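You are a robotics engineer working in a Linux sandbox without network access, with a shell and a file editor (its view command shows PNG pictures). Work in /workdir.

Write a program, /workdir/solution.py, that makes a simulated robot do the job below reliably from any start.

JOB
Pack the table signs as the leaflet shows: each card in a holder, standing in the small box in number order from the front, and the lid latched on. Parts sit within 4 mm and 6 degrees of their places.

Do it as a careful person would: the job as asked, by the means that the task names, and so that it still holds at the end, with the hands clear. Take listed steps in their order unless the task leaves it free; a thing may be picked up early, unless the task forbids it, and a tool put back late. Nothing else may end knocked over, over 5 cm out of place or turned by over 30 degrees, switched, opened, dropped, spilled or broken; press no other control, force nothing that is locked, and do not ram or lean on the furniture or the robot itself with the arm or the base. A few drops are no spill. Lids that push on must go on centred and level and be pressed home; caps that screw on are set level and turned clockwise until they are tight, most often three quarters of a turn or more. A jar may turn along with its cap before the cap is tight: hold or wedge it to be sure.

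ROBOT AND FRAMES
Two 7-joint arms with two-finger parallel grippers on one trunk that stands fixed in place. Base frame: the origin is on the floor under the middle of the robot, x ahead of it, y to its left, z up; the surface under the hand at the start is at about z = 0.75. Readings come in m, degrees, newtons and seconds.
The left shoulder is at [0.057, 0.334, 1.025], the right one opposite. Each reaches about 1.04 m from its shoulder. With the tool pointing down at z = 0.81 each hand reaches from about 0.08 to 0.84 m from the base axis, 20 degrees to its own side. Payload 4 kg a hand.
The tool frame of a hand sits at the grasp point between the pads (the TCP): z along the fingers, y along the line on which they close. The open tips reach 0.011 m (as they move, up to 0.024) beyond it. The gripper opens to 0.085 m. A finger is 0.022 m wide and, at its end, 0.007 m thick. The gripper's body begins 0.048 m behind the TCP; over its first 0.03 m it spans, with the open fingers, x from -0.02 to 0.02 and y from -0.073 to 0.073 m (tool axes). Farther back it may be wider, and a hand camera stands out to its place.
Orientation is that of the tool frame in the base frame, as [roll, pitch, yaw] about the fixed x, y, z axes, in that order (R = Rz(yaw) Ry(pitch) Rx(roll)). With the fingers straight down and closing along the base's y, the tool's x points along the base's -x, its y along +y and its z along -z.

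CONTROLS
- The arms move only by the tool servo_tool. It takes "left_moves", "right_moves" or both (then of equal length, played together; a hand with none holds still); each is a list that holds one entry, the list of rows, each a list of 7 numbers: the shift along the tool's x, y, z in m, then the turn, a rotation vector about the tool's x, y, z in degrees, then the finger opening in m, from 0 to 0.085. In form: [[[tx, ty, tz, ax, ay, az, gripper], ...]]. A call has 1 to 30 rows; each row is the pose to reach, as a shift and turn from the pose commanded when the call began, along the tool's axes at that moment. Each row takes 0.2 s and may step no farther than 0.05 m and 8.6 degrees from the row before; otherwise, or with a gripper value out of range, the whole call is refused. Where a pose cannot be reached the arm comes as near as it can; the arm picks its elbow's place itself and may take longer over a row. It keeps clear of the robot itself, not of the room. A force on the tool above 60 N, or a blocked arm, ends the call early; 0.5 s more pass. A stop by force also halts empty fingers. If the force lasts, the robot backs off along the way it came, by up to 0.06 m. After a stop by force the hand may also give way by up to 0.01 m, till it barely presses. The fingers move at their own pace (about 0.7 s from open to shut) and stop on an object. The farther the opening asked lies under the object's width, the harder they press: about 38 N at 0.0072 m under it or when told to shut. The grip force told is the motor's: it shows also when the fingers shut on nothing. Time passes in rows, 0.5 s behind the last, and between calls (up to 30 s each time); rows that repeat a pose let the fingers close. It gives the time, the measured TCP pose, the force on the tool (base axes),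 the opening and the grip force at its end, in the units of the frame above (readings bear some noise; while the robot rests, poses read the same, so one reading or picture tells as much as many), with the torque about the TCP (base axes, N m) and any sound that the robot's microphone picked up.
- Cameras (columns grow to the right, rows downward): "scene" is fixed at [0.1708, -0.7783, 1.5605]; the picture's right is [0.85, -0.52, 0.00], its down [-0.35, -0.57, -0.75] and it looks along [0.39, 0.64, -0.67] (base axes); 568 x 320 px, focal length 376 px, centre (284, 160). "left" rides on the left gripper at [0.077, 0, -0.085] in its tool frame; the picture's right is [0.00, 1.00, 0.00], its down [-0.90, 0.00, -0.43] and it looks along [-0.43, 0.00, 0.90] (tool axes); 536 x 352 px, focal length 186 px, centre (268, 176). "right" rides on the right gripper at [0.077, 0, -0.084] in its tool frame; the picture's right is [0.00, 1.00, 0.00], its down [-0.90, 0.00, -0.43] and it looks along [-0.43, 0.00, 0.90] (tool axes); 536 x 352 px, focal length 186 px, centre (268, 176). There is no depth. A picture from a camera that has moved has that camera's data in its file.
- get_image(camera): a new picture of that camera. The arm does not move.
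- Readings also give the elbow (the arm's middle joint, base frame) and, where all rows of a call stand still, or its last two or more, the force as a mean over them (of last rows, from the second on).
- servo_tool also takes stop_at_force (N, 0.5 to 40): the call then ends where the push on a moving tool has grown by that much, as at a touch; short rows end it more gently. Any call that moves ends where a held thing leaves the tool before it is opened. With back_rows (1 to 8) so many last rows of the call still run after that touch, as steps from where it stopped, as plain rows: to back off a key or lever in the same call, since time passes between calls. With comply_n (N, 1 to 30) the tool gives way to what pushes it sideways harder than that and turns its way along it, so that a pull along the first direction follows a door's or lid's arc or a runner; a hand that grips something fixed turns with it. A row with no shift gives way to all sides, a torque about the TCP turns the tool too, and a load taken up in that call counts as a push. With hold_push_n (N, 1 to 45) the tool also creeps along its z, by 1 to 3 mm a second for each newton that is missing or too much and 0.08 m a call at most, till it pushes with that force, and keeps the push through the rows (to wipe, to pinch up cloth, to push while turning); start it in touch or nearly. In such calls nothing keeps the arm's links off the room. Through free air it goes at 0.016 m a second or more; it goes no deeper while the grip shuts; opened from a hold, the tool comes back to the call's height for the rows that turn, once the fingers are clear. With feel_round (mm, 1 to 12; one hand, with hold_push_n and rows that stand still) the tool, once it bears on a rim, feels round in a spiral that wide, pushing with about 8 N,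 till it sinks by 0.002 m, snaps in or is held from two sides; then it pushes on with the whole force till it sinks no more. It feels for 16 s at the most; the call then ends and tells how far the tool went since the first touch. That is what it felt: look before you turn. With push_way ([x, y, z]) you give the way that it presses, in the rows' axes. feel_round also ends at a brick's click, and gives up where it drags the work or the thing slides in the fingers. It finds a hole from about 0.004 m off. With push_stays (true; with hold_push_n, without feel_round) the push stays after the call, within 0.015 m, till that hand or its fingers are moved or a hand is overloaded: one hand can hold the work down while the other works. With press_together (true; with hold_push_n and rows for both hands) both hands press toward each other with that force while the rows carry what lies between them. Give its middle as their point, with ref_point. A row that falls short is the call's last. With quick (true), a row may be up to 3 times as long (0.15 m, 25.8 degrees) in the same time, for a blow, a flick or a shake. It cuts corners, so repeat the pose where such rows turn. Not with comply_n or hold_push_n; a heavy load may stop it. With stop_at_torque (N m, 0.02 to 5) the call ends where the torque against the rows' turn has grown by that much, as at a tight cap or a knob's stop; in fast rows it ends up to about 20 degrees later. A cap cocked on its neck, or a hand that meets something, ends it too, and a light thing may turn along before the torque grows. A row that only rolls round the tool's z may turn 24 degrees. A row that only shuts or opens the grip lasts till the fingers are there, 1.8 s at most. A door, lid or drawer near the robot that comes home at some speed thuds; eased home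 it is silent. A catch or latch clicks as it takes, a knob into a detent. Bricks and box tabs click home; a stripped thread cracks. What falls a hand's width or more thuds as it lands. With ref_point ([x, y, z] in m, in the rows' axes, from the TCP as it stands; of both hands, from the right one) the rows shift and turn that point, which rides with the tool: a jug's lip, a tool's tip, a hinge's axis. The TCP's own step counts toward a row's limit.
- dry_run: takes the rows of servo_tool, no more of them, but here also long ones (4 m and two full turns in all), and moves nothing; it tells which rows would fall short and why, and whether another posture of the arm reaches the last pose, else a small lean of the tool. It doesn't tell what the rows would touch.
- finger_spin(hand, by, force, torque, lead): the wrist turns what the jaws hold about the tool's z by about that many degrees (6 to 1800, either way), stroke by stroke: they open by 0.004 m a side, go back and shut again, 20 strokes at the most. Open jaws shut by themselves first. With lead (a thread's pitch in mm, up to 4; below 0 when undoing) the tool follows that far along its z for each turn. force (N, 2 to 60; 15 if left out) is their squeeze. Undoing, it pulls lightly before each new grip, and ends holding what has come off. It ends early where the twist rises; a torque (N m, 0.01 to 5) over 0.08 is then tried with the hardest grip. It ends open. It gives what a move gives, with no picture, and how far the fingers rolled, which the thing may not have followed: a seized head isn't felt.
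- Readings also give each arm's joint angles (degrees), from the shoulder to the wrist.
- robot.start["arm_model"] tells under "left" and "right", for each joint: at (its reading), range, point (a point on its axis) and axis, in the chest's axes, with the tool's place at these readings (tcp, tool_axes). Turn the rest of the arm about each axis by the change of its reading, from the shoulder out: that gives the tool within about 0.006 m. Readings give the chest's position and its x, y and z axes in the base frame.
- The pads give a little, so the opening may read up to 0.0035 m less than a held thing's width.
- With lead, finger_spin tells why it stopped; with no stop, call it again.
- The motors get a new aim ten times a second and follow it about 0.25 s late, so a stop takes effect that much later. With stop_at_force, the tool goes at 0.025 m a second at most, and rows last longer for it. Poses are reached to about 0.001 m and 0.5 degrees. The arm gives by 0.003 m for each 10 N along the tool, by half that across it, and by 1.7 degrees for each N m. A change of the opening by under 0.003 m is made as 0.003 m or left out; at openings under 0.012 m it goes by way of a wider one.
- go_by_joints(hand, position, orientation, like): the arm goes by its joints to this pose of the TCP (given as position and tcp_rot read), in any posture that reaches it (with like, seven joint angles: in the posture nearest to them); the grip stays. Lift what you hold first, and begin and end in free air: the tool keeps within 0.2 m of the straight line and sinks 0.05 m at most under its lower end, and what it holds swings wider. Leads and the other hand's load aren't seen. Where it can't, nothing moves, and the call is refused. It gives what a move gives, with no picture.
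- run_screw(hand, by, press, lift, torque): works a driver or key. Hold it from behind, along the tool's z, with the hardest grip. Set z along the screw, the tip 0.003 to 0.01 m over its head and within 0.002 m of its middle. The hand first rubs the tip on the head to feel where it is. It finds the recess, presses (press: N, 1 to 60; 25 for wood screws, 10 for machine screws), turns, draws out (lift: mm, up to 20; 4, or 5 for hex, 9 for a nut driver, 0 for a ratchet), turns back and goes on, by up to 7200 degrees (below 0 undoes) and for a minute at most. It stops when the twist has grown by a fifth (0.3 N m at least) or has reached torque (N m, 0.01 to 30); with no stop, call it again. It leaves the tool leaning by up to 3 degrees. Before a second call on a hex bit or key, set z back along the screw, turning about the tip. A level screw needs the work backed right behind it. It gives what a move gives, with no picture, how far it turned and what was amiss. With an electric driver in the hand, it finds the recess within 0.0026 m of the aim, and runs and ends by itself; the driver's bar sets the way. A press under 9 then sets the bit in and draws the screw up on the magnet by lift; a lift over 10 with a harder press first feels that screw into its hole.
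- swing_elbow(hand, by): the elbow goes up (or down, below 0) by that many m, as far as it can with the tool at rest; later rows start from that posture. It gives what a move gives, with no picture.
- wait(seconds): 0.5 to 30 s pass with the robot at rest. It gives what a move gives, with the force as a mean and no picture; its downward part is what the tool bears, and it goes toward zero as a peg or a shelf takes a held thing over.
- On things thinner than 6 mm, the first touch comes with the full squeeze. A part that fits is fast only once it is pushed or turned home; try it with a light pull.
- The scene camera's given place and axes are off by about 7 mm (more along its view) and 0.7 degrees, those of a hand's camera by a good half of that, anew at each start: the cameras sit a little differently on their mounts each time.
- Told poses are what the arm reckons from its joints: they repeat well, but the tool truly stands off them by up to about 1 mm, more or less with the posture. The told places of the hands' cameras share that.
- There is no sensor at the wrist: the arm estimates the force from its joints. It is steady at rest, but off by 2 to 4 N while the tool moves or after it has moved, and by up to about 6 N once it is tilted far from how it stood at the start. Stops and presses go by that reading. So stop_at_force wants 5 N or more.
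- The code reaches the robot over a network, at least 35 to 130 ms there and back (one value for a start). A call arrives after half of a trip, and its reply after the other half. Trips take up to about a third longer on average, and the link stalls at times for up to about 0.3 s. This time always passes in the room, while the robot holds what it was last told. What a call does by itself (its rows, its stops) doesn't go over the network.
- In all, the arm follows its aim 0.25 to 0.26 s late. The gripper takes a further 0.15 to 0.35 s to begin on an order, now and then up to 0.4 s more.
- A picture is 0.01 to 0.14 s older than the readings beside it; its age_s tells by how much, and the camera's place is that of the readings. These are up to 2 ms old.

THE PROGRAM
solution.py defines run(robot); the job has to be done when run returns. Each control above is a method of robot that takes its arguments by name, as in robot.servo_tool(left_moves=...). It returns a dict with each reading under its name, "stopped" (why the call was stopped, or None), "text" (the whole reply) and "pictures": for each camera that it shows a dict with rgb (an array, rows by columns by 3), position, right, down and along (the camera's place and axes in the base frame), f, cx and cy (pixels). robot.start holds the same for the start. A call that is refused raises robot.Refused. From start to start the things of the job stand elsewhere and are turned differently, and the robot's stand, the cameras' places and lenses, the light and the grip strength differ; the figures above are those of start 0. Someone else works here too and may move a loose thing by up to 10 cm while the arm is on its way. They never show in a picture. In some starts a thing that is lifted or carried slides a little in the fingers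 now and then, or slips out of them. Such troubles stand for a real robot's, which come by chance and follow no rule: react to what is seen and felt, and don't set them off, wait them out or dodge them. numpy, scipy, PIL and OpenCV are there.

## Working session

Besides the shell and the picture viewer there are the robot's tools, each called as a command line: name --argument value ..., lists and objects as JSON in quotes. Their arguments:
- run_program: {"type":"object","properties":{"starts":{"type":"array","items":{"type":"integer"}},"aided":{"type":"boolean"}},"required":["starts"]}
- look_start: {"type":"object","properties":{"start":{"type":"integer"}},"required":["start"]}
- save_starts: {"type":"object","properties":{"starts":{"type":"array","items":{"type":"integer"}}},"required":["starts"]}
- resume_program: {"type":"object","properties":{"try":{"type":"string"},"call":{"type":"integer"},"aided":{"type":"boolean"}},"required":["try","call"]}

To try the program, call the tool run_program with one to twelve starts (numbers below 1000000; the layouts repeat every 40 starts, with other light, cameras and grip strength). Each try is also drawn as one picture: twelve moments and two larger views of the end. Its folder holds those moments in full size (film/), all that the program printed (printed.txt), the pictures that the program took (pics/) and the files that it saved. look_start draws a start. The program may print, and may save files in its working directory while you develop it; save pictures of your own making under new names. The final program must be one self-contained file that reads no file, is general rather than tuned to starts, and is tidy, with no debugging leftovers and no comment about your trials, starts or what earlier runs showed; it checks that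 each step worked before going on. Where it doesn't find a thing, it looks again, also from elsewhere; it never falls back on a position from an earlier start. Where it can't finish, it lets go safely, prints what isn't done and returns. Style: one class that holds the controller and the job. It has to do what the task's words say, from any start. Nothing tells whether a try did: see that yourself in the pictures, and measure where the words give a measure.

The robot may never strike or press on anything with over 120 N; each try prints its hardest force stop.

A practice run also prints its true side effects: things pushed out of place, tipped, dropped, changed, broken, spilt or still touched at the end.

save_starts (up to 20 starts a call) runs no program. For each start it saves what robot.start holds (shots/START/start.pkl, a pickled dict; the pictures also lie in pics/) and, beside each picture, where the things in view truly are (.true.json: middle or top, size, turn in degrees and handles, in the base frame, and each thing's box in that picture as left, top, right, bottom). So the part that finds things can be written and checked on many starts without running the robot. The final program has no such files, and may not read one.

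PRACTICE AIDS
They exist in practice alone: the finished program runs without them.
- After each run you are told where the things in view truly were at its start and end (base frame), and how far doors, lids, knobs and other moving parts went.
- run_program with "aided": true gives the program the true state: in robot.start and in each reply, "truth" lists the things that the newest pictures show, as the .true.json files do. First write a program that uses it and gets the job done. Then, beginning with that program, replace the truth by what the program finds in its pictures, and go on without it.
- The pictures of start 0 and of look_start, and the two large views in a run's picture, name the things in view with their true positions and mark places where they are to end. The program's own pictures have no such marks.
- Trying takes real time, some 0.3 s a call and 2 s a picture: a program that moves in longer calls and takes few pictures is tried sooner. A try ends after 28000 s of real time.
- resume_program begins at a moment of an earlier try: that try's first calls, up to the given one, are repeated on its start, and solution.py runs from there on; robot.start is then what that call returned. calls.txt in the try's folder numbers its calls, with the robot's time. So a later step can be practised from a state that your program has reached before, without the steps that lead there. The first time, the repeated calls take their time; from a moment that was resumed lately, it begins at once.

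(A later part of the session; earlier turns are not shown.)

View /workdir/v/scene.png

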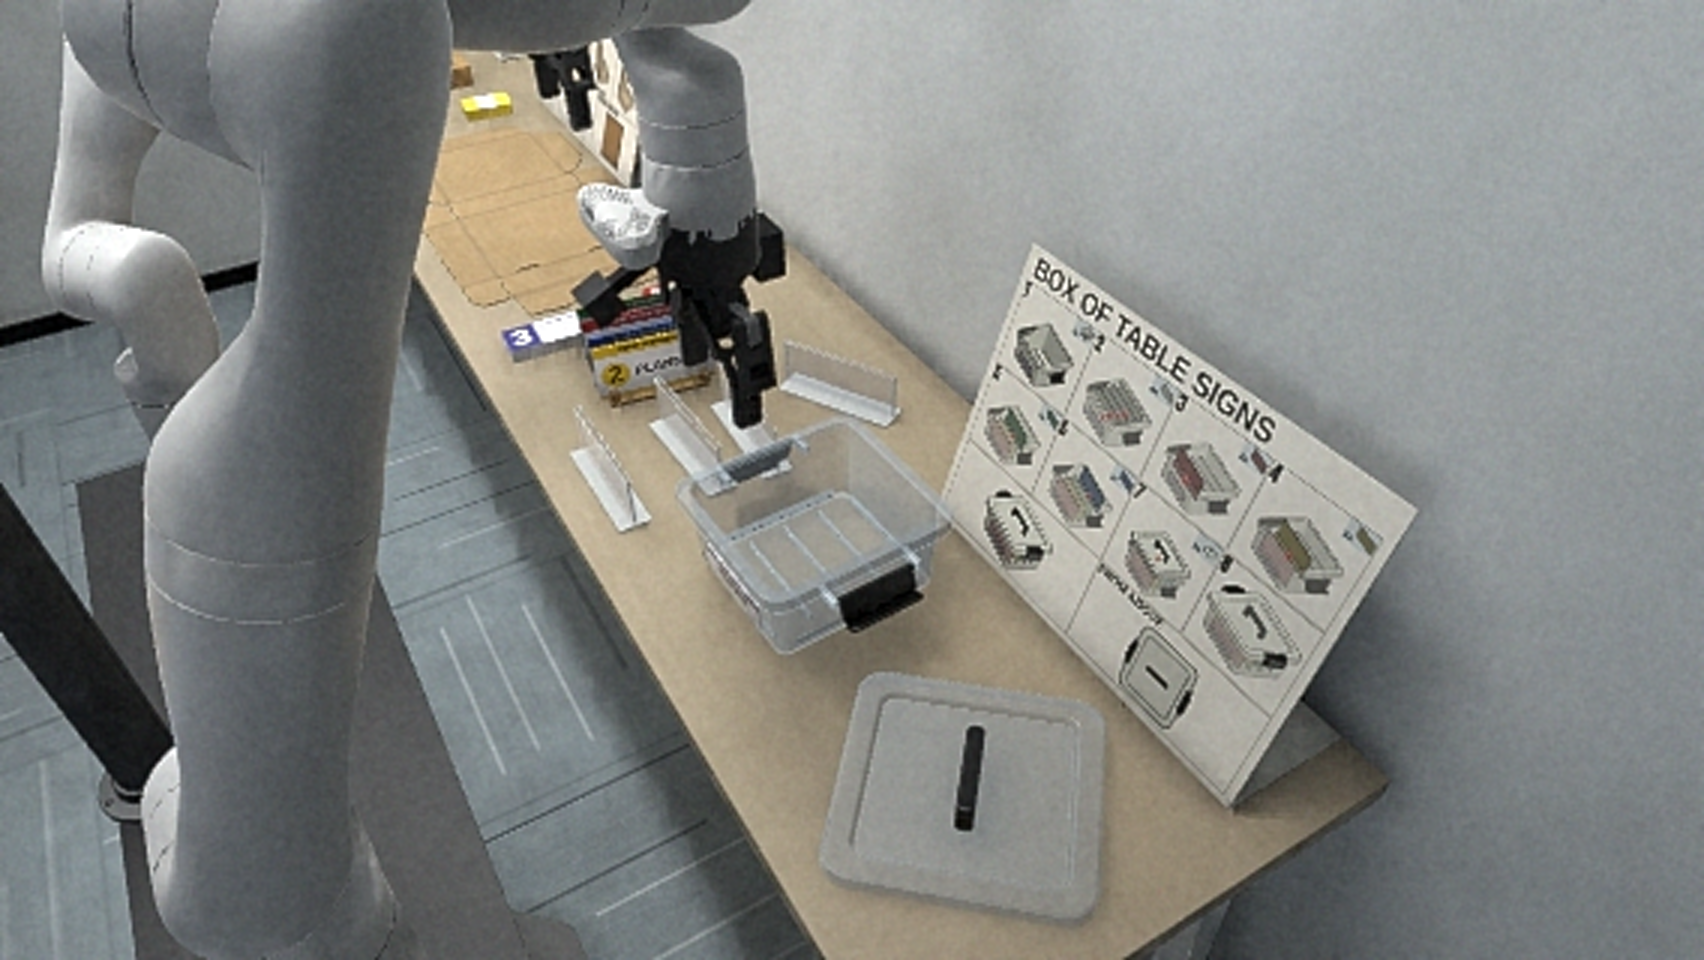

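View /workdir/v/right.png

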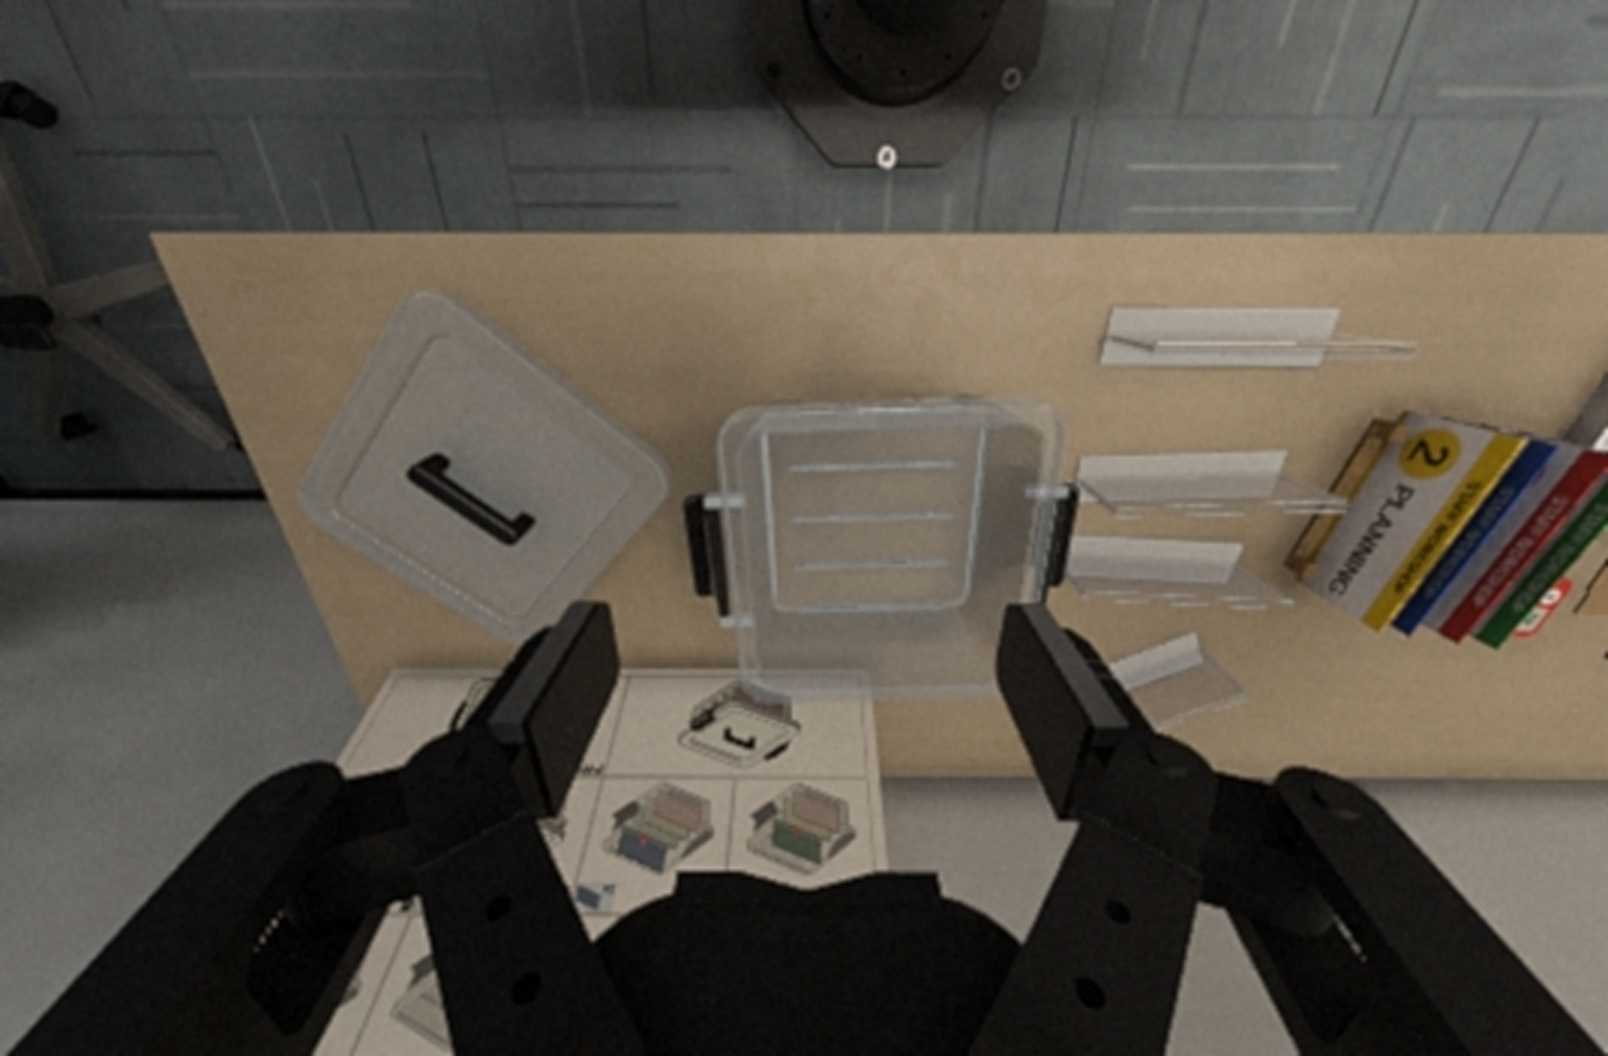

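View /workdir/v/left.png

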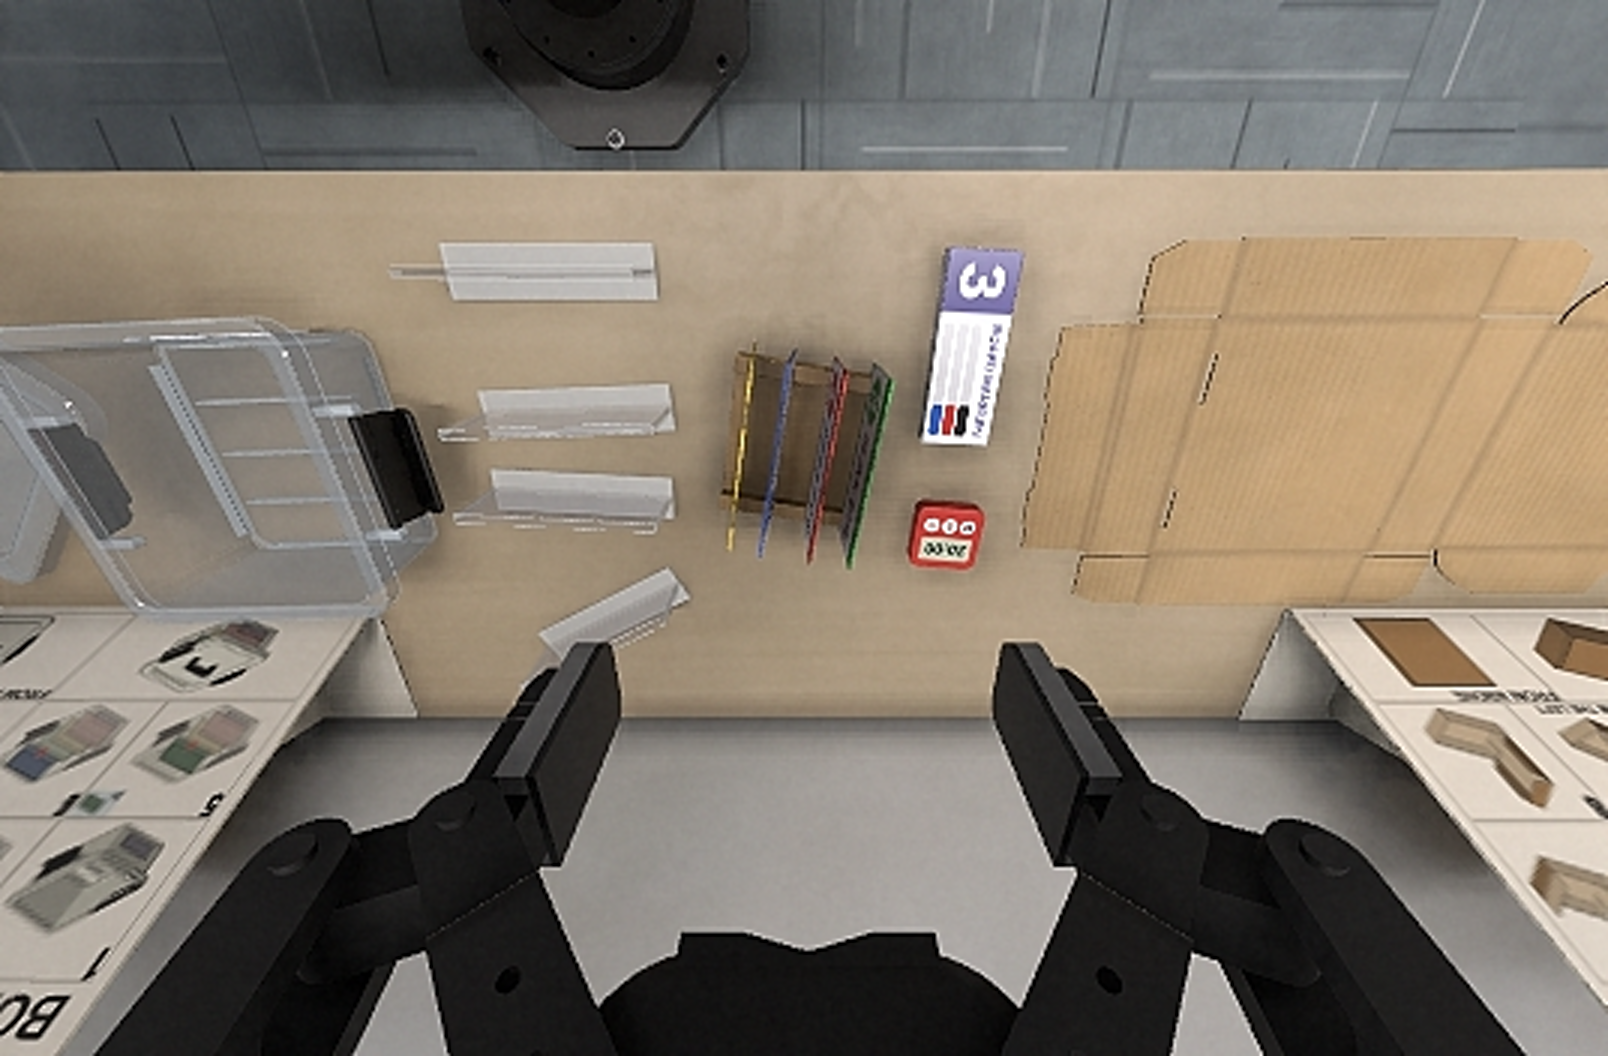

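```bash
cd /workdir; cat > lay.py <<'E'
import json,pickle,sys,os
for s in sorted(map(int,os.listdir('shots'))):
    T={}
    for c in ('scene','right','left'):
        for t in json.load(open(f'shots/{s}/pics/000_{c}.true.json'))['things']:
            T[(t['name'],tuple(t['centre']))]=t
    d=pickle.load(open(f'shots/{s}/start.pkl','rb'))
    print('---',s,d['left_position'],d['left_tcp_rot'],d['right_position'],d['right_tcp_rot'],d['chest position'], [round(d['pictures'][c]['f'],1) for c in ('scene','left','right')], d['pictures']['scene']['position'])
    if len(sys.argv)>1 and str(s) not in sys.argv[1:]: continue
    for k in sorted(T):
        t=T[k]
        print('   ',t['name'][:28].ljust(28),t['centre'],t.get('size',''),t.get('yaw',t.get('now')),t.get('tilt',''),t.get('foot_top_z',''))
E
python3 lay.py 1 2 3 4 5 6 7
```

```text
--- 0 [0.4904, 0.3171, 1.0982] [180.0, 0.1, -179.9] [0.44, -0.1354, 1.0531] [179.9, -0.1, -179.9] [-0.0001, -0.0002, 1.025] [376.2, 186.2, 186.2] [ 0.1708 -0.7783  1.5605]
--- 1 [0.4299, 0.1638, 1.0775] [180.0, 0.0, -180.0] [0.3944, -0.2361, 1.1332] [180.0, 0.0, -180.0] [-0.0001, 0.0001, 1.0247] [439.6, 186.2, 186.2] [ 0.2243 -0.8598  1.9699]
    acrylic sign holder          [0.552, 0.058, 0.781] [0.148, 0.036, 0.062] -83.0 0 [0.75, 0.812]
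    acrylic sign holder          [0.623, 0.065, 0.781] [0.148, 0.036, 0.062] -93.0 0 [0.75, 0.812]
    acrylic sign holder          [0.698, 0.048, 0.781] [0.148, 0.036, 0.062] -97.0 0 [0.75, 0.812]
    acrylic sign holder          [0.846, -0.012, 0.781] [0.148, 0.036, 0.062] -95.0 0 [0.75, 0.812]
    blue table card              [0.626, 0.206, 0.791] [0.14, 0.002, 0.07] 7.0 3 [0.756, 0.826]
    card rack                    [0.623, 0.223, 0.76] [0.122, 0.114, 0.02] 7.0 0 [0.75, 0.77]
    green table card             [0.617, 0.27, 0.791] [0.14, 0.002, 0.07] 7.0 3 [0.756, 0.826]
    left latch of the small box  [0.683, -0.057, 0.81]  158.0  
    lid with the black handle    [0.662, -0.463, 0.769] [0.206, 0.218, 0.038] 3.0 0 [0.75, 0.788]
    marker pack                  [0.615, 0.335, 0.759] [0.135, 0.05, 0.019] -3.0 0 [0.75, 0.769]
    red table card               [0.621, 0.24, 0.791] [0.14, 0.002, 0.07] 7.0 3 [0.756, 0.826]
    right latch of the small box [0.667, -0.284, 0.81]  158.0  
    small clear box              [0.675, -0.17, 0.797] [0.222, 0.208, 0.095] -94.0 0 [0.75, 0.845]
    yellow table card            [0.629, 0.18, 0.791] [0.14, 0.002, 0.07] 7.0 3 [0.756, 0.826]
--- 2 [0.4724, 0.2691, 1.0432] [180.0, 0.0, -180.0] [0.4463, -0.1098, 1.0935] [179.9, 0.1, -179.9] [0.0001, 0.0, 1.0247] [439.6, 186.2, 186.2] [ 0.0428 -1.1346  1.6674]
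    acrylic sign holder          [0.447, 0.132, 0.781] [0.148, 0.036, 0.062] -84.0 0 [0.75, 0.812]
    acrylic sign holder          [0.53, 0.139, 0.781] [0.148, 0.036, 0.062] -89.0 0 [0.75, 0.812]
    acrylic sign holder          [0.606, 0.132, 0.781] [0.148, 0.036, 0.062] -86.0 0 [0.75, 0.812]
    acrylic sign holder          [0.752, 0.118, 0.781] [0.148, 0.036, 0.062] -86.0 0 [0.75, 0.812]
    blue table card              [0.514, 0.282, 0.791] [0.14, 0.002, 0.07] 5.0 3 [0.756, 0.826]
    brown kit box inner wall     [0.59, 0.531, 0.751]  -0.0  
    card rack                    [0.512, 0.299, 0.76] [0.122, 0.114, 0.02] 5.0 0 [0.75, 0.77]
    green table card             [0.508, 0.345, 0.791] [0.14, 0.002, 0.07] 5.0 3 [0.756, 0.826]
    left latch of the small box  [0.595, 0.012, 0.81]  158.0  
    lid with the black handle    [0.553, -0.414, 0.769] [0.206, 0.218, 0.038] -50.0 0 [0.75, 0.788]
    marker pack                  [0.515, 0.435, 0.759] [0.135, 0.05, 0.019] -3.0 0 [0.75, 0.769]
    red table card               [0.511, 0.315, 0.791] [0.14, 0.002, 0.07] 5.0 3 [0.756, 0.826]
    red timer                    [0.665, 0.435, 0.759] [0.056, 0.056, 0.018] -95.0 0 [0.75, 0.768]
    right latch of the small box [0.528, -0.205, 0.81]  158.0  
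    small clear box              [0.561, -0.097, 0.797] [0.222, 0.208, 0.095] -107.0 0 [0.75, 0.845]
    yellow table card            [0.516, 0.256, 0.791] [0.14, 0.002, 0.07] 5.0 3 [0.756, 0.826]
--- 3 [0.4833, 0.2485, 1.0765] [180.0, 0.0, 180.0] [0.4197, -0.1888, 1.1231] [-180.0, 0.2, -180.0] [-0.0001, -0.0001, 1.0248] [439.6, 186.2, 186.2] [ 0.1394 -1.1065  1.6976]
    acrylic sign holder          [0.513, 0.16, 0.781] [0.148, 0.036, 0.062] 91.0 0 [0.75, 0.812]
    acrylic sign holder          [0.582, 0.077, 0.781] [0.148, 0.036, 0.062] -91.0 0 [0.75, 0.812]
    acrylic sign holder          [0.664, 0.096, 0.781] [0.148, 0.036, 0.062] -85.0 0 [0.75, 0.812]
    acrylic sign holder          [0.812, 0.062, 0.781] [0.148, 0.036, 0.062] -73.0 0 [0.75, 0.812]
    blue table card              [0.702, 0.238, 0.791] [0.14, 0.002, 0.07] -7.0 3 [0.756, 0.826]
    brown kit box inner wall     [0.64, 0.481, 0.751]  -0.0  
    card rack                    [0.704, 0.255, 0.76] [0.122, 0.114, 0.02] -7.0 0 [0.75, 0.77]
    green table card             [0.71, 0.302, 0.791] [0.14, 0.002, 0.07] -7.0 3 [0.756, 0.826]
    left latch of the small box  [0.611, -0.02, 0.81]  158.0  
    lid with the black handle    [0.646, -0.438, 0.769] [0.206, 0.218, 0.038] 175.0 0 [0.75, 0.788]
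    marker pack                  [0.565, 0.385, 0.759] [0.135, 0.05, 0.019] -3.0 0 [0.75, 0.769]
    red table card               [0.706, 0.272, 0.791] [0.14, 0.002, 0.07] -7.0 3 [0.756, 0.826]
    red timer                    [0.715, 0.385, 0.759] [0.056, 0.056, 0.018] -95.0 0 [0.75, 0.768]
    right latch of the small box [0.603, -0.247, 0.81]  158.0  
    small clear box              [0.607, -0.134, 0.797] [0.222, 0.208, 0.095] -92.0 0 [0.75, 0.845]
    yellow table card            [0.699, 0.212, 0.791] [0.14, 0.002, 0.07] -7.0 3 [0.756, 0.826]
--- 4 [0.4436, 0.1217, 1.0494] [-180.0, 0.0, 180.0] [0.4202, -0.1858, 1.0903] [179.8, -0.1, -179.6] [-0.0001, 0.0002, 1.0248] [439.6, 186.2, 186.2] [-0.1602 -1.4468  1.9036]
    acrylic sign holder          [0.424, 0.063, 0.781] [0.148, 0.036, 0.062] -80.0 0 [0.75, 0.812]
    acrylic sign holder          [0.491, 0.057, 0.781] [0.148, 0.036, 0.062] -89.0 0 [0.75, 0.812]
    acrylic sign holder          [0.561, 0.037, 0.781] [0.148, 0.036, 0.062] -94.0 0 [0.75, 0.812]
    acrylic sign holder          [0.683, 0.02, 0.781] [0.148, 0.036, 0.062] -91.0 0 [0.75, 0.812]
    blue table card              [0.56, 0.203, 0.791] [0.14, 0.002, 0.07] -10.0 3 [0.756, 0.826]
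    brown kit box inner wall     [0.54, 0.431, 0.751]  -0.0  
    card rack                    [0.563, 0.219, 0.76] [0.122, 0.114, 0.02] -10.0 0 [0.75, 0.77]
    green table card             [0.572, 0.266, 0.791] [0.14, 0.002, 0.07] -10.0 3 [0.756, 0.826]
    left latch of the small box  [0.533, -0.077, 0.81]  158.0  
    lid with the black handle    [0.487, -0.474, 0.769] [0.206, 0.218, 0.038] -114.0 0 [0.75, 0.788]
    marker pack                  [0.465, 0.335, 0.759] [0.135, 0.05, 0.019] -3.0 0 [0.75, 0.769]
    red table card               [0.566, 0.236, 0.791] [0.14, 0.002, 0.07] -10.0 3 [0.756, 0.826]
    red timer                    [0.615, 0.335, 0.759] [0.056, 0.056, 0.018] -95.0 0 [0.75, 0.768]
    right latch of the small box [0.522, -0.304, 0.81]  158.0  
    small clear box              [0.528, -0.19, 0.797] [0.222, 0.208, 0.095] -93.0 0 [0.75, 0.845]
    yellow table card            [0.556, 0.177, 0.791] [0.14, 0.002, 0.07] -10.0 3 [0.756, 0.826]
--- 5 [0.4451, 0.312, 1.0807] [-179.9, 0.1, -179.9] [0.4456, -0.1128, 1.0965] [180.0, 0.0, -180.0] [-0.0001, 0.0001, 1.0247] [335.1, 186.2, 186.2] [0.2656 0.1572 1.8493]
    acrylic sign holder          [0.467, 0.173, 0.781] [0.148, 0.036, 0.062] -90.0 0 [0.75, 0.812]
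    acrylic sign holder          [0.535, 0.173, 0.781] [0.148, 0.036, 0.062] -95.0 0 [0.75, 0.812]
    acrylic sign holder          [0.614, 0.183, 0.781] [0.148, 0.036, 0.062] -88.0 0 [0.75, 0.812]
    acrylic sign holder          [0.766, 0.141, 0.781] [0.148, 0.036, 0.062] -106.0 0 [0.75, 0.812]
    blue table card              [0.644, 0.335, 0.791] [0.14, 0.002, 0.07] 9.0 3 [0.756, 0.826]
    card rack                    [0.641, 0.351, 0.76] [0.122, 0.114, 0.02] 9.0 0 [0.75, 0.77]
    green table card             [0.633, 0.398, 0.791] [0.14, 0.002, 0.07] 9.0 3 [0.756, 0.826]
    left latch of the small box  [0.56, 0.076, 0.81]  158.0  
    lid with the black handle    [0.591, -0.34, 0.769] [0.206, 0.218, 0.038] 91.0 0 [0.75, 0.788]
    marker pack                  [0.515, 0.485, 0.759] [0.135, 0.05, 0.019] -3.0 0 [0.75, 0.769]
    red table card               [0.638, 0.368, 0.791] [0.14, 0.002, 0.07] 9.0 3 [0.756, 0.826]
    red timer                    [0.665, 0.485, 0.759] [0.056, 0.056, 0.018] -95.0 0 [0.75, 0.768]
    right latch of the small box [0.558, -0.151, 0.81]  158.0  
    small clear box              [0.559, -0.038, 0.797] [0.222, 0.208, 0.095] -91.0 0 [0.75, 0.845]
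    table sign leaflet           [0.804, -0.231, 0.895] [0.42, 0.136, 0.29] -92.0 0 [0.75, 1.04]
    yellow table card            [0.648, 0.309, 0.791] [0.14, 0.002, 0.07] 9.0 3 [0.756, 0.826]
--- 6 [0.4238, 0.6325, 1.0466] [-180.0, 0.0, -180.0] [0.4119, -0.2046, 1.107] [-180.0, 0.1, -180.0] [-0.0001, -0.0001, 1.0246] [433.7, 186.2, 186.2] [ 0.2834 -0.7266  1.7055]
    acrylic sign holder          [0.457, 0.04, 0.781] [0.148, 0.036, 0.062] -92.0 0 [0.75, 0.812]
    acrylic sign holder          [0.538, 0.054, 0.781] [0.148, 0.036, 0.062] -83.0 0 [0.75, 0.812]
    acrylic sign holder          [0.623, 0.039, 0.781] [0.148, 0.036, 0.062] -85.0 0 [0.75, 0.812]
    acrylic sign holder          [0.81, -0.001, 0.781] [0.148, 0.036, 0.062] -64.0 0 [0.75, 0.812]
    blue table card              [0.714, 0.19, 0.791] [0.14, 0.002, 0.07] 16.0 3 [0.756, 0.826]
    brown kit box                [0.59, 0.613, 0.751] [0.193, 0.193, 0.003] 0.0 0 [0.75, 0.753]
    brown kit box back wall      [0.59, 0.736, 0.751]  -0.0  
    brown kit box left back ear  [0.467, 0.736, 0.751]  0.0  
    brown kit box left front ear [0.467, 0.491, 0.751]  -0.0  
    brown kit box left side      [0.467, 0.613, 0.751]  0.0  
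    green table card             [0.696, 0.251, 0.791] [0.14, 0.002, 0.07] 16.0 3 [0.756, 0.826]
    lid with the black handle    [0.565, -0.449, 0.769] [0.206, 0.218, 0.038] -176.0 0 [0.75, 0.788]
    red table card               [0.704, 0.222, 0.791] [0.14, 0.002, 0.07] 16.0 3 [0.756, 0.826]
    right latch of the small box [0.572, -0.297, 0.81]  158.0  
    small clear box              [0.572, -0.183, 0.797] [0.222, 0.208, 0.095] -90.0 0 [0.75, 0.845]
    yellow table card            [0.721, 0.164, 0.791] [0.14, 0.002, 0.07] 16.0 3 [0.756, 0.826]
--- 7 [0.4329, 0.1566, 1.0924] [180.0, 0.0, -180.0] [0.4197, -0.1881, 1.0711] [179.9, 0.0, 180.0] [-0.0001, 0.0002, 1.0248] [439.6, 186.2, 186.2] [ 0.207  -1.2505  1.5988]
    acrylic sign holder          [0.516, 0.04, 0.781] [0.148, 0.036, 0.062] -84.0 0 [0.75, 0.812]
    acrylic sign holder          [0.598, 0.029, 0.781] [0.148, 0.036, 0.062] -88.0 0 [0.75, 0.812]
    acrylic sign holder          [0.68, 0.047, 0.781] [0.148, 0.036, 0.062] -86.0 0 [0.75, 0.812]
    acrylic sign holder          [0.824, -0.002, 0.781] [0.148, 0.036, 0.062] -88.0 0 [0.75, 0.812]
    blue table card              [0.659, 0.202, 0.791] [0.14, 0.002, 0.07] -7.0 3 [0.756, 0.826]
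    card rack                    [0.661, 0.219, 0.76] [0.122, 0.114, 0.02] -7.0 0 [0.75, 0.77]
    green table card             [0.667, 0.265, 0.791] [0.14, 0.002, 0.07] -7.0 3 [0.756, 0.826]
    left latch of the small box  [0.59, -0.082, 0.81]  158.0  
    lid with the black handle    [0.636, -0.47, 0.769] [0.206, 0.218, 0.038] -72.0 0 [0.75, 0.788]
    marker pack                  [0.565, 0.335, 0.759] [0.135, 0.05, 0.019] -3.0 0 [0.75, 0.769]
    red table card               [0.663, 0.236, 0.791] [0.14, 0.002, 0.07] -7.0 3 [0.756, 0.826]
    right latch of the small box [0.627, -0.306, 0.81]  158.0  
    small clear box              [0.609, -0.194, 0.797] [0.222, 0.208, 0.095] -81.0 0 [0.75, 0.845]
    yellow table card            [0.656, 0.176, 0.791] [0.14, 0.002, 0.07] -7.0 3 [0.756, 0.826]
--- 8 [0.4487, 0.1044, 1.0382] [180.0, 0.0, -179.9] [0.495, -0.2239, 1.0357] [180.0, -0.1, -179.9] [-0.0001, 0.0, 1.0248] [439.6, 186.2, 186.2] [ 0.1875 -1.1738  1.6555]
--- 9 [0.4414, 0.1295, 1.123] [180.0, 0.0, 180.0] [0.3922, -0.2391, 1.1276] [180.0, -0.1, 179.9] [0.0002, 0.0, 1.0248] [439.6, 186.2, 186.2] [ 0.1383 -1.0228  1.8772]
--- 10 [0.4392, 0.1365, 1.1084] [180.0, 0.0, -180.0] [0.4093, -0.2096, 1.1319] [179.9, 0.1, 180.0] [0.0001, -0.0002, 1.0248] [429.7, 186.2, 186.2] [ 0.2627 -0.8647  1.4992]
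--- 11 [0.458, 0.2925, 1.0728] [-180.0, 0.0, -180.0] [0.3662, -0.0852, 1.1366] [-180.0, 0.0, -180.0] [-0.0001, 0.0002, 1.0247] [374.6, 186.2, 186.2] [ 0.4248 -0.6645  1.6975]
--- 12 [0.3873, 0.2485, 1.1244] [179.9, -0.1, -180.0] [0.4327, -0.1549, 1.1024] [180.0, 0.0, -179.9] [-0.0, 0.0001, 1.0249] [392.5, 186.2, 186.2] [ 0.3676 -0.7401  1.5824]
--- 13 [0.4351, 0.6204, 1.043] [180.0, 0.0, 180.0] [0.4924, -0.2302, 1.0597] [179.9, 0.0, -180.0] [0.0001, 0.0002, 1.0249] [439.6, 186.2, 186.2] [-0.0635 -1.3282  2.0662]
--- 14 [0.5002, 0.2105, 1.0607] [-180.0, 0.0, 179.9] [0.425, -0.1755, 1.1326] [180.0, 0.0, 179.9] [0.0001, 0.0, 1.0248] [381.4, 186.2, 186.2] [ 0.3859 -0.7761  1.5771]
--- 15 [0.4158, 0.1968, 1.1126] [180.0, 0.0, -179.9] [0.4445, -0.1173, 1.0949] [-180.0, 0.0, 180.0] [-0.0001, 0.0001, 1.025] [439.6, 186.2, 186.2] [-0.0467 -1.3116  1.9275]
--- 16 [0.4508, 0.0904, 1.0572] [180.0, 0.0, 180.0] [0.4115, -0.2056, 1.0802] [-180.0, 0.1, -180.0] [-0.0001, -0.0, 1.0248] [402.0, 186.2, 186.2] [ 0.4151 -0.9753  1.4868]
--- 17 [0.3094, 0.5739, 1.0505] [-180.0, 0.0, 180.0] [0.4288, -0.1651, 1.1107] [180.0, 0.0, 180.0] [0.0002, 0.0, 1.0247] [404.5, 186.2, 186.2] [ 0.3353 -0.938   1.4679]
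--- 18 [0.4709, 0.272, 1.0418] [-180.0, 0.0, -180.0] [0.4431, -0.1217, 1.0745] [180.0, 0.0, 180.0] [-0.0, -0.0001, 1.0245] [435.2, 186.2, 186.2] [ 0.2304 -0.8196  1.4743]
--- 19 [0.4717, 0.3293, 1.1002] [179.9, 0.1, 179.9] [0.4472, -0.1072, 1.1206] [180.0, 0.0, 180.0] [0.0, 0.0, 1.0248] [369.6, 186.2, 186.2] [ 0.4995 -0.747   1.4934]
```

save_starts --starts '[20,21,22,23,24,25,26,27,28,29,30,31,32,33,34,35,36,37,38,39]'

```text
shots/20: start.pkl, pics/000_scene.true.json, pics/000_right.true.json, pics/000_left.true.json
shots/21: start.pkl, pics/000_scene.true.json, pics/000_right.true.json, pics/000_left.true.json
shots/22: start.pkl, pics/000_scene.true.json, pics/000_right.true.json, pics/000_left.true.json
shots/23: start.pkl, pics/000_scene.true.json, pics/000_right.true.json, pics/000_left.true.json
shots/24: start.pkl, pics/000_scene.true.json, pics/000_right.true.json, pics/000_left.true.json
shots/25: start.pkl, pics/000_scene.true.json, pics/000_right.true.json, pics/000_left.true.json
shots/26: start.pkl, pics/000_scene.true.json, pics/000_right.true.json, pics/000_left.true.json
shots/27: start.pkl, pics/000_scene.true.json, pics/000_right.true.json, pics/000_left.true.json
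shots/28: start.pkl, pics/000_scene.true.json, pics/000_right.true.json, pics/000_left.true.json
shots/29: start.pkl, pics/000_scene.true.json, pics/000_right.true.json, pics/000_left.true.json
shots/30: start.pkl, pics/000_scene.true.json, pics/000_right.true.json, pics/000_left.true.json
shots/31: start.pkl, pics/000_scene.true.json, pics/000_right.true.json, pics/000_left.true.json
shots/32: start.pkl, pics/000_scene.true.json, pics/000_right.true.json, pics/000_left.true.json
shots/33: start.pkl, pics/000_scene.true.json, pics/000_right.true.json, pics/000_left.true.json
shots/34: start.pkl, pics/000_scene.true.json, pics/000_right.true.json, pics/000_left.true.json
shots/35: start.pkl, pics/000_scene.true.json, pics/000_right.true.json, pics/000_left.true.json
shots/36: start.pkl, pics/000_scene.true.json, pics/000_right.true.json, pics/000_left.true.json
shots/37: start.pkl, pics/000_scene.true.json, pics/000_right.true.json, pics/000_left.true.json
shots/38: start.pkl, pics/000_scene.true.json, pics/000_right.true.json, pics/000_left.true.json
shots/39: start.pkl, pics/000_scene.true.json, pics/000_right.true.json, pics/000_left.true.json
```

```bash
cd /workdir; cat > lay2.py <<'E'
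import json,pickle,sys,os,numpy as np,cv2
rows=[]
ims=[]
for s in sorted(map(int,os.listdir('shots'))):
    T={}
    for c in ('scene','right','left'):
        for t in json.load(open(f'shots/{s}/pics/000_{c}.true.json'))['things']:
            T[(t['name'],tuple(t['centre']))]=t
    L=list(T.values())
    f=lambda n:[t for t in L if t['name'].startswith(n)]
    o=lambda t:"(%.3f,%.3f,%4d)"%(t['centre'][0],t['centre'][1],t['yaw'])
    print(s,'box',*map(o,f('small clear')),'lid',*map(o,f('lid')),'rack',*map(o,f('card rack')),'leaf',*map(o,f('table sign leaf')))
    print('     hold',*map(o,sorted(f('acrylic'),key=lambda t:t['centre'][0])), [t['name'][0] for t in sorted([t for t in L if 'table card' in t['name']],key=lambda t:t['centre'][1])], [t['now'] for t in L if 'latch' in t['name']])
E
python3 lay2.py
```

```text
0 box (0.541,-0.086, -88) lid (0.522,-0.376,  48) rack (0.535,0.312, -10) leaf (0.759,-0.290, -90)
     hold (0.411,0.137, -90) (0.510,0.138, -88) (0.580,0.132, -93) (0.701,0.138, -62) ['y', 'b', 'r', 'g'] [158.0, 158.0]
1 box (0.675,-0.170, -94) lid (0.662,-0.463,   3) rack (0.623,0.223,   7) leaf
     hold (0.552,0.058, -83) (0.623,0.065, -93) (0.698,0.048, -97) (0.846,-0.012, -95) ['y', 'b', 'r', 'g'] [158.0, 158.0]
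2 box (0.561,-0.097,-107) lid (0.553,-0.414, -50) rack (0.512,0.299,   5) leaf
     hold (0.447,0.132, -84) (0.530,0.139, -89) (0.606,0.132, -86) (0.752,0.118, -86) ['y', 'b', 'r', 'g'] [158.0, 158.0]
3 box (0.607,-0.134, -92) lid (0.646,-0.438, 175) rack (0.704,0.255,  -7) leaf
     hold (0.513,0.160,  91) (0.582,0.077, -91) (0.664,0.096, -85) (0.812,0.062, -73) ['y', 'b', 'r', 'g'] [158.0, 158.0]
4 box (0.528,-0.190, -93) lid (0.487,-0.474,-114) rack (0.563,0.219, -10) leaf
     hold (0.424,0.063, -80) (0.491,0.057, -89) (0.561,0.037, -94) (0.683,0.020, -91) ['y', 'b', 'r', 'g'] [158.0, 158.0]
5 box (0.559,-0.038, -91) lid (0.591,-0.340,  91) rack (0.641,0.351,   9) leaf (0.804,-0.231, -92)
     hold (0.467,0.173, -90) (0.535,0.173, -95) (0.614,0.183, -88) (0.766,0.141,-106) ['y', 'b', 'r', 'g'] [158.0, 158.0]
6 box (0.572,-0.183, -90) lid (0.565,-0.449,-176) rack leaf
     hold (0.457,0.040, -92) (0.538,0.054, -83) (0.623,0.039, -85) (0.810,-0.001, -64) ['y', 'b', 'r', 'g'] [158.0]
7 box (0.609,-0.194, -81) lid (0.636,-0.470, -72) rack (0.661,0.219,  -7) leaf
     hold (0.516,0.040, -84) (0.598,0.029, -88) (0.680,0.047, -86) (0.824,-0.002, -88) ['y', 'b', 'r', 'g'] [158.0, 158.0]
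8 box (0.546,-0.188,-102) lid (0.573,-0.476, -90) rack (0.582,0.198,   9) leaf (0.795,-0.390, -92)
     hold (0.452,0.080, -89) (0.545,0.033, -90) (0.608,0.032, -92) (0.781,-0.046,-116) ['y', 'b', 'r', 'g'] [158.0, 158.0]
9 box (0.571,-0.218, -82) lid (0.566,-0.489, -72) rack (0.681,0.211, -15) leaf
     hold (0.463,0.025, -84) (0.541,0.034,-103) (0.622,0.016, -95) (0.785,-0.019, -82) ['y', 'b', 'r', 'g'] [158.0, 158.0]
10 box (0.637,-0.207, -96) lid (0.617,-0.466,  91) rack (0.590,0.195,   3) leaf
     hold (0.495,0.044, -87) (0.590,0.025, -88) (0.676,0.041, -83) (0.784,0.066,-104) ['y', 'b', 'r', 'g'] [158.0, 158.0]
11 box (0.671,-0.100, -82) lid (0.686,-0.395,  18) rack (0.659,0.320,   6) leaf
     hold (0.543,0.168, -93) (0.641,0.119,-102) (0.715,0.162, -87) (0.899,0.064, -61) ['y', 'b', 'r', 'g'] [158.0]
12 box (0.601,-0.080, -88) lid (0.623,-0.382, 168) rack (0.562,0.323,  -5) leaf
     hold (0.515,0.156,-100) (0.586,0.142, -94) (0.658,0.127, -80) (0.851,0.093,-120) ['y', 'b', 'r', 'g'] [158.0, 158.0]
13 box (0.638,-0.224, -98) lid (0.594,-0.502,  91) rack leaf
     hold (0.493,0.040, -86) (0.595,0.003, -93) (0.678,-0.001, -85) (0.831,0.019, -61) ['y', 'b', 'r', 'g'] [158.0, 158.0]
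14 box (0.681,-0.114, -87) lid (0.662,-0.430, -95) rack (0.676,0.297,  -3) leaf
     hold (0.543,0.151, -89) (0.636,0.097, -92) (0.705,0.134, -94) (0.885,0.090, -64) ['y', 'b', 'r', 'g'] [158.0, 158.0]
15 box (0.643,-0.090, -95) lid (0.627,-0.370, -77) rack (0.561,0.325,  -4) leaf
     hold (0.512,0.156, -77) (0.598,0.163, -92) (0.679,0.163, -95) (0.830,0.089,-105) ['y', 'b', 'r', 'g'] [158.0, 158.0]
16 box (0.682,-0.271, -93) lid (0.680,-0.542,-178) rack (0.691,0.157, -20) leaf
     hold (0.541,0.022, -92) (0.627,-0.025,  74) (0.716,-0.043,-100) (0.892,-0.026,-106) ['y', 'b', 'r', 'g'] [158.0, 158.0]
17 box (0.573,-0.167, -75) lid (0.595,-0.460, -84) rack leaf
     hold (0.477,0.143, -84) (0.541,0.088, -90) (0.611,0.076, -91) (0.694,0.073,-109) ['y', 'b', 'r', 'g'] [158.0, 158.0]
18 box (0.609,-0.097,-105) lid (0.619,-0.389, 112) rack (0.751,0.303, -11) leaf
     hold (0.516,0.153, -76) (0.601,0.153, -86) (0.677,0.129, -95) (0.808,0.084, -70) ['y', 'b', 'r', 'g'] [158.0, 158.0]
19 box (0.698,-0.028, -90) lid (0.700,-0.315,  11) rack (0.651,0.361,  15) leaf
     hold (0.605,0.180,  77) (0.687,0.199, -97) (0.775,0.230, -97) (0.953,0.120, -66) ['y', 'b', 'r', 'g'] [158.0, 158.0]
20 box (0.668,-0.178, -89) lid (0.654,-0.496,-128) rack leaf
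     hold (0.551,0.102, 115) (0.646,0.052, -95) (0.721,0.033, -98) (0.916,-0.062, -86) ['y', 'b', 'r', 'g'] [158.0, 158.0]
21 box (0.660,-0.203, -97) lid (0.651,-0.478,  -9) rack leaf
     hold (0.546,0.025, -86) (0.622,0.032,  99) (0.713,0.032,-100) (0.833,0.032, -70) ['y', 'b', 'r', 'g'] [158.0]
22 box (0.699,-0.247, -91) lid (0.662,-0.536,  20) rack leaf
     hold (0.551,0.027, -98) (0.651,-0.040,  94) (0.728,-0.038,  90) (0.884,-0.118, -95) ['y', 'b', 'r', 'g'] []
23 box (0.568,-0.044, -89) lid (0.594,-0.287, -94) rack (0.636,0.374,   8) leaf (0.801,-0.182, -92)
     hold (0.473,0.172, -87) (0.549,0.173, -91) (0.612,0.197, -90) (0.702,0.194, -59) ['y', 'b', 'r', 'g'] [158.0, 158.0]
24 box (0.662,-0.168, -88) lid (0.674,-0.471,  37) rack leaf
     hold (0.557,0.044, -74) (0.645,0.044, -81) (0.727,0.045, -87) (0.812,0.036, -85) ['y', 'b', 'r', 'g'] [158.0, 158.0]
25 box (0.599,-0.182, -78) lid (0.615,-0.458,-105) rack (0.559,0.206,   0) leaf
     hold (0.516,0.044, -86) (0.596,0.048, -92) (0.676,0.059, -90) (0.791,-0.020, -82) ['y', 'b', 'r', 'g'] [158.0, 158.0]
26 box (0.595,-0.185, -94) lid (0.619,-0.502,  76) rack (0.668,0.222,  -9) leaf
     hold (0.516,0.040, -91) (0.588,0.055,-105) (0.678,0.043, -86) (0.842,-0.056, -62) ['y', 'b', 'r', 'g'] [158.0, 158.0]
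27 box (0.583,-0.199, -89) lid (0.562,-0.475,  72) rack leaf
     hold (0.467,0.013, -97) (0.543,0.050,-100) (0.629,0.044, -89) (0.723,0.028, -74) ['y', 'b', 'r', 'g'] [158.0, 158.0]
28 box (0.621,-0.169, -97) lid (0.600,-0.433,-179) rack (0.651,0.253, -13) leaf (0.841,-0.358, -91)
     hold (0.489,0.063, -90) (0.600,0.056, -84) (0.669,0.063, -95) (0.854,0.038, -78) ['y', 'b', 'r', 'g'] [158.0, 158.0]
29 box (0.525,-0.091, -90) lid (0.505,-0.345,  77) rack (0.479,0.301, -14) leaf (0.760,-0.275, -90)
     hold (0.426,0.125, -86) (0.486,0.121, -87) (0.566,0.125, -82) (0.668,0.113, -85) ['y', 'b', 'r', 'g'] [158.0, 158.0]
30 box (0.595,-0.229, -88) lid (0.561,-0.499, -19) rack (0.615,0.167,   0) leaf (0.807,-0.402, -91)
     hold (0.463,0.015, -69) (0.550,0.006, -90) (0.614,-0.009, -90) (0.692,-0.009, 105) ['y', 'b', 'r', 'g'] [158.0, 158.0]
31 box (0.577,-0.130, -87) lid (0.578,-0.424,-119) rack (0.564,0.312, -10) leaf (0.809,-0.290, -90)
     hold (0.467,0.145, -82) (0.531,0.092, -90) (0.596,0.141, -84) (0.736,0.083, -26) ['y', 'b', 'r', 'g'] [158.0, 158.0]
32 box (0.555,-0.037, -86) lid (0.578,-0.308, 173) rack (0.542,0.356, -21) leaf
     hold (0.478,0.188, -99) (0.545,0.188, -91) (0.617,0.179, -93) (0.765,0.123, -65) ['y', 'b', 'r', 'g'] [158.0, 158.0]
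33 box (0.611,-0.219, -93) lid (0.612,-0.531,-156) rack (0.670,0.212, -12) leaf (0.846,-0.358, -92)
     hold (0.515,0.075, -95) (0.604,0.015, -86) (0.680,0.023, -92) (0.784,-0.007, 105) ['y', 'b', 'r', 'g'] [158.0, 158.0]
34 box (0.544,-0.094, -88) lid (0.512,-0.381, -13) rack (0.519,0.316,   9) leaf (0.752,-0.275, -87)
     hold (0.392,0.064, -88) (0.484,0.125, -73) (0.562,0.148, -86) (0.666,0.157,-114) ['y', 'b', 'r', 'g'] [158.0, 158.0]
35 box (0.588,-0.179, -92) lid (0.556,-0.438, 104) rack (0.660,0.258, -14) leaf
     hold (0.471,0.083, -98) (0.552,0.096, -85) (0.619,0.094, -93) (0.752,0.006,-103) ['y', 'b', 'r', 'g'] [158.0, 158.0]
36 box (0.615,-0.119, -92) lid (0.614,-0.414, -71) rack (0.585,0.264, -21) leaf
     hold (0.524,0.085, -86) (0.587,0.086, -95) (0.674,0.087, -93) (0.845,0.062, -74) ['y', 'b', 'r', 'g'] [158.0, 158.0]
37 box (0.565,-0.124, -87) lid (0.565,-0.387,  92) rack leaf
     hold (0.442,0.151, -92) (0.523,0.122,-106) (0.618,0.143, -99) (0.813,0.009, -99) ['y', 'b', 'r', 'g'] [158.0, 158.0]
38 box (0.510,-0.161, -86) lid (0.510,-0.432,-178) rack (0.609,0.266, -11) leaf (0.747,-0.349, -94)
     hold (0.404,0.055, -92) (0.466,0.103, -86) (0.548,0.055,  98) (0.696,0.017,-125) ['y', 'b', 'r', 'g'] [158.0, 158.0]
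39 box (0.552,-0.149, -76) lid (0.548,-0.449, -84) rack (0.616,0.261,   1) leaf (0.798,-0.347, -89)
     hold (0.470,0.087,-103) (0.541,0.088, -90) (0.619,0.085,-103) (0.763,-0.017, -71) ['y', 'b', 'r', 'g'] [158.0, 158.0]
```

look_start --start 5

```text
time_s: 0.0
left_position: [0.4451, 0.312, 1.0807]
left_tcp_rot: [-179.9, 0.1, -179.9]
left_force: [0.0, 0.0, 0.0]
left_wrist_torque: [0.0, 0.0, 0.0]
left_finger_gap: 0.0852
left_grip_force: 0.1
left_joint angles: [-49.1, 32.1, -86.3, 87.1, 32.1, 90.4, 143.7]
left_elbow: [0.194, 0.5029, 1.3839]
right_position: [0.4456, -0.1128, 1.0965]
right_tcp_rot: [180.0, 0.0, -180.0]
right_force: [0.0, 0.0, 0.0]
right_wrist_torque: [0.0, 0.0, 0.0]
right_finger_gap: 0.0852
right_grip_force: 0.1
right_joint angles: [12.2, 19.8, -25.5, 75.0, 8.4, 87.0, 143.2]
right_elbow: [0.198, -0.3059, 1.4219]
chest position: [-0.0001, 0.0001, 1.0247]
chest axes: [[1.0, -0.0002, 0.0], [0.0002, 1.0, 0.0], [0.0, 0.0, 1.0]]
pictures: runs/003_start5/pics/000_scene.png, runs/003_start5/pics/000_right.png, runs/003_start5/pics/000_left.png
```

```bash
cd /workdir; cat > mont.py <<'E'
import cv2,numpy as np,sys
# mont.py out cols scale files...
out,cols,s=sys.argv[1],int(sys.argv[2]),float(sys.argv[3])
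ims=[]
for f in sys.argv[4:]:
    im=cv2.imread(f); im=cv2.resize(im,None,fx=s,fy=s,interpolation=cv2.INTER_CUBIC if s>1 else cv2.INTER_AREA)
    cv2.putText(im,'/'.join(f.split('/')[-3:])[-40:],(4,14),0,0.45,(0,255,255),1); ims.append(im)
h=max(i.shape[0] for i in ims); w=max(i.shape[1] for i in ims)
R=-(-len(ims)//cols)
M=np.zeros((R*h,cols*w,3),np.uint8)
for k,i in enumerate(ims): M[k//cols*h:k//cols*h+i.shape[0],k%cols*w:k%cols*w+i.shape[1]]=i
cv2.imwrite(out,M)
E
python3 mont.py v/m.png 3 1 $(for s in 1 2 3 4 5 7 8 11 16 19 31 38; do echo shots/$s/pics/000_left.png; done); python3 mont.py v/m2.png 3 1 $(for s in 1 2 3 4 5 7 8 11 16 19 31 38; do echo shots/$s/pics/000_scene.png; done)
```

```text
(no output)
```

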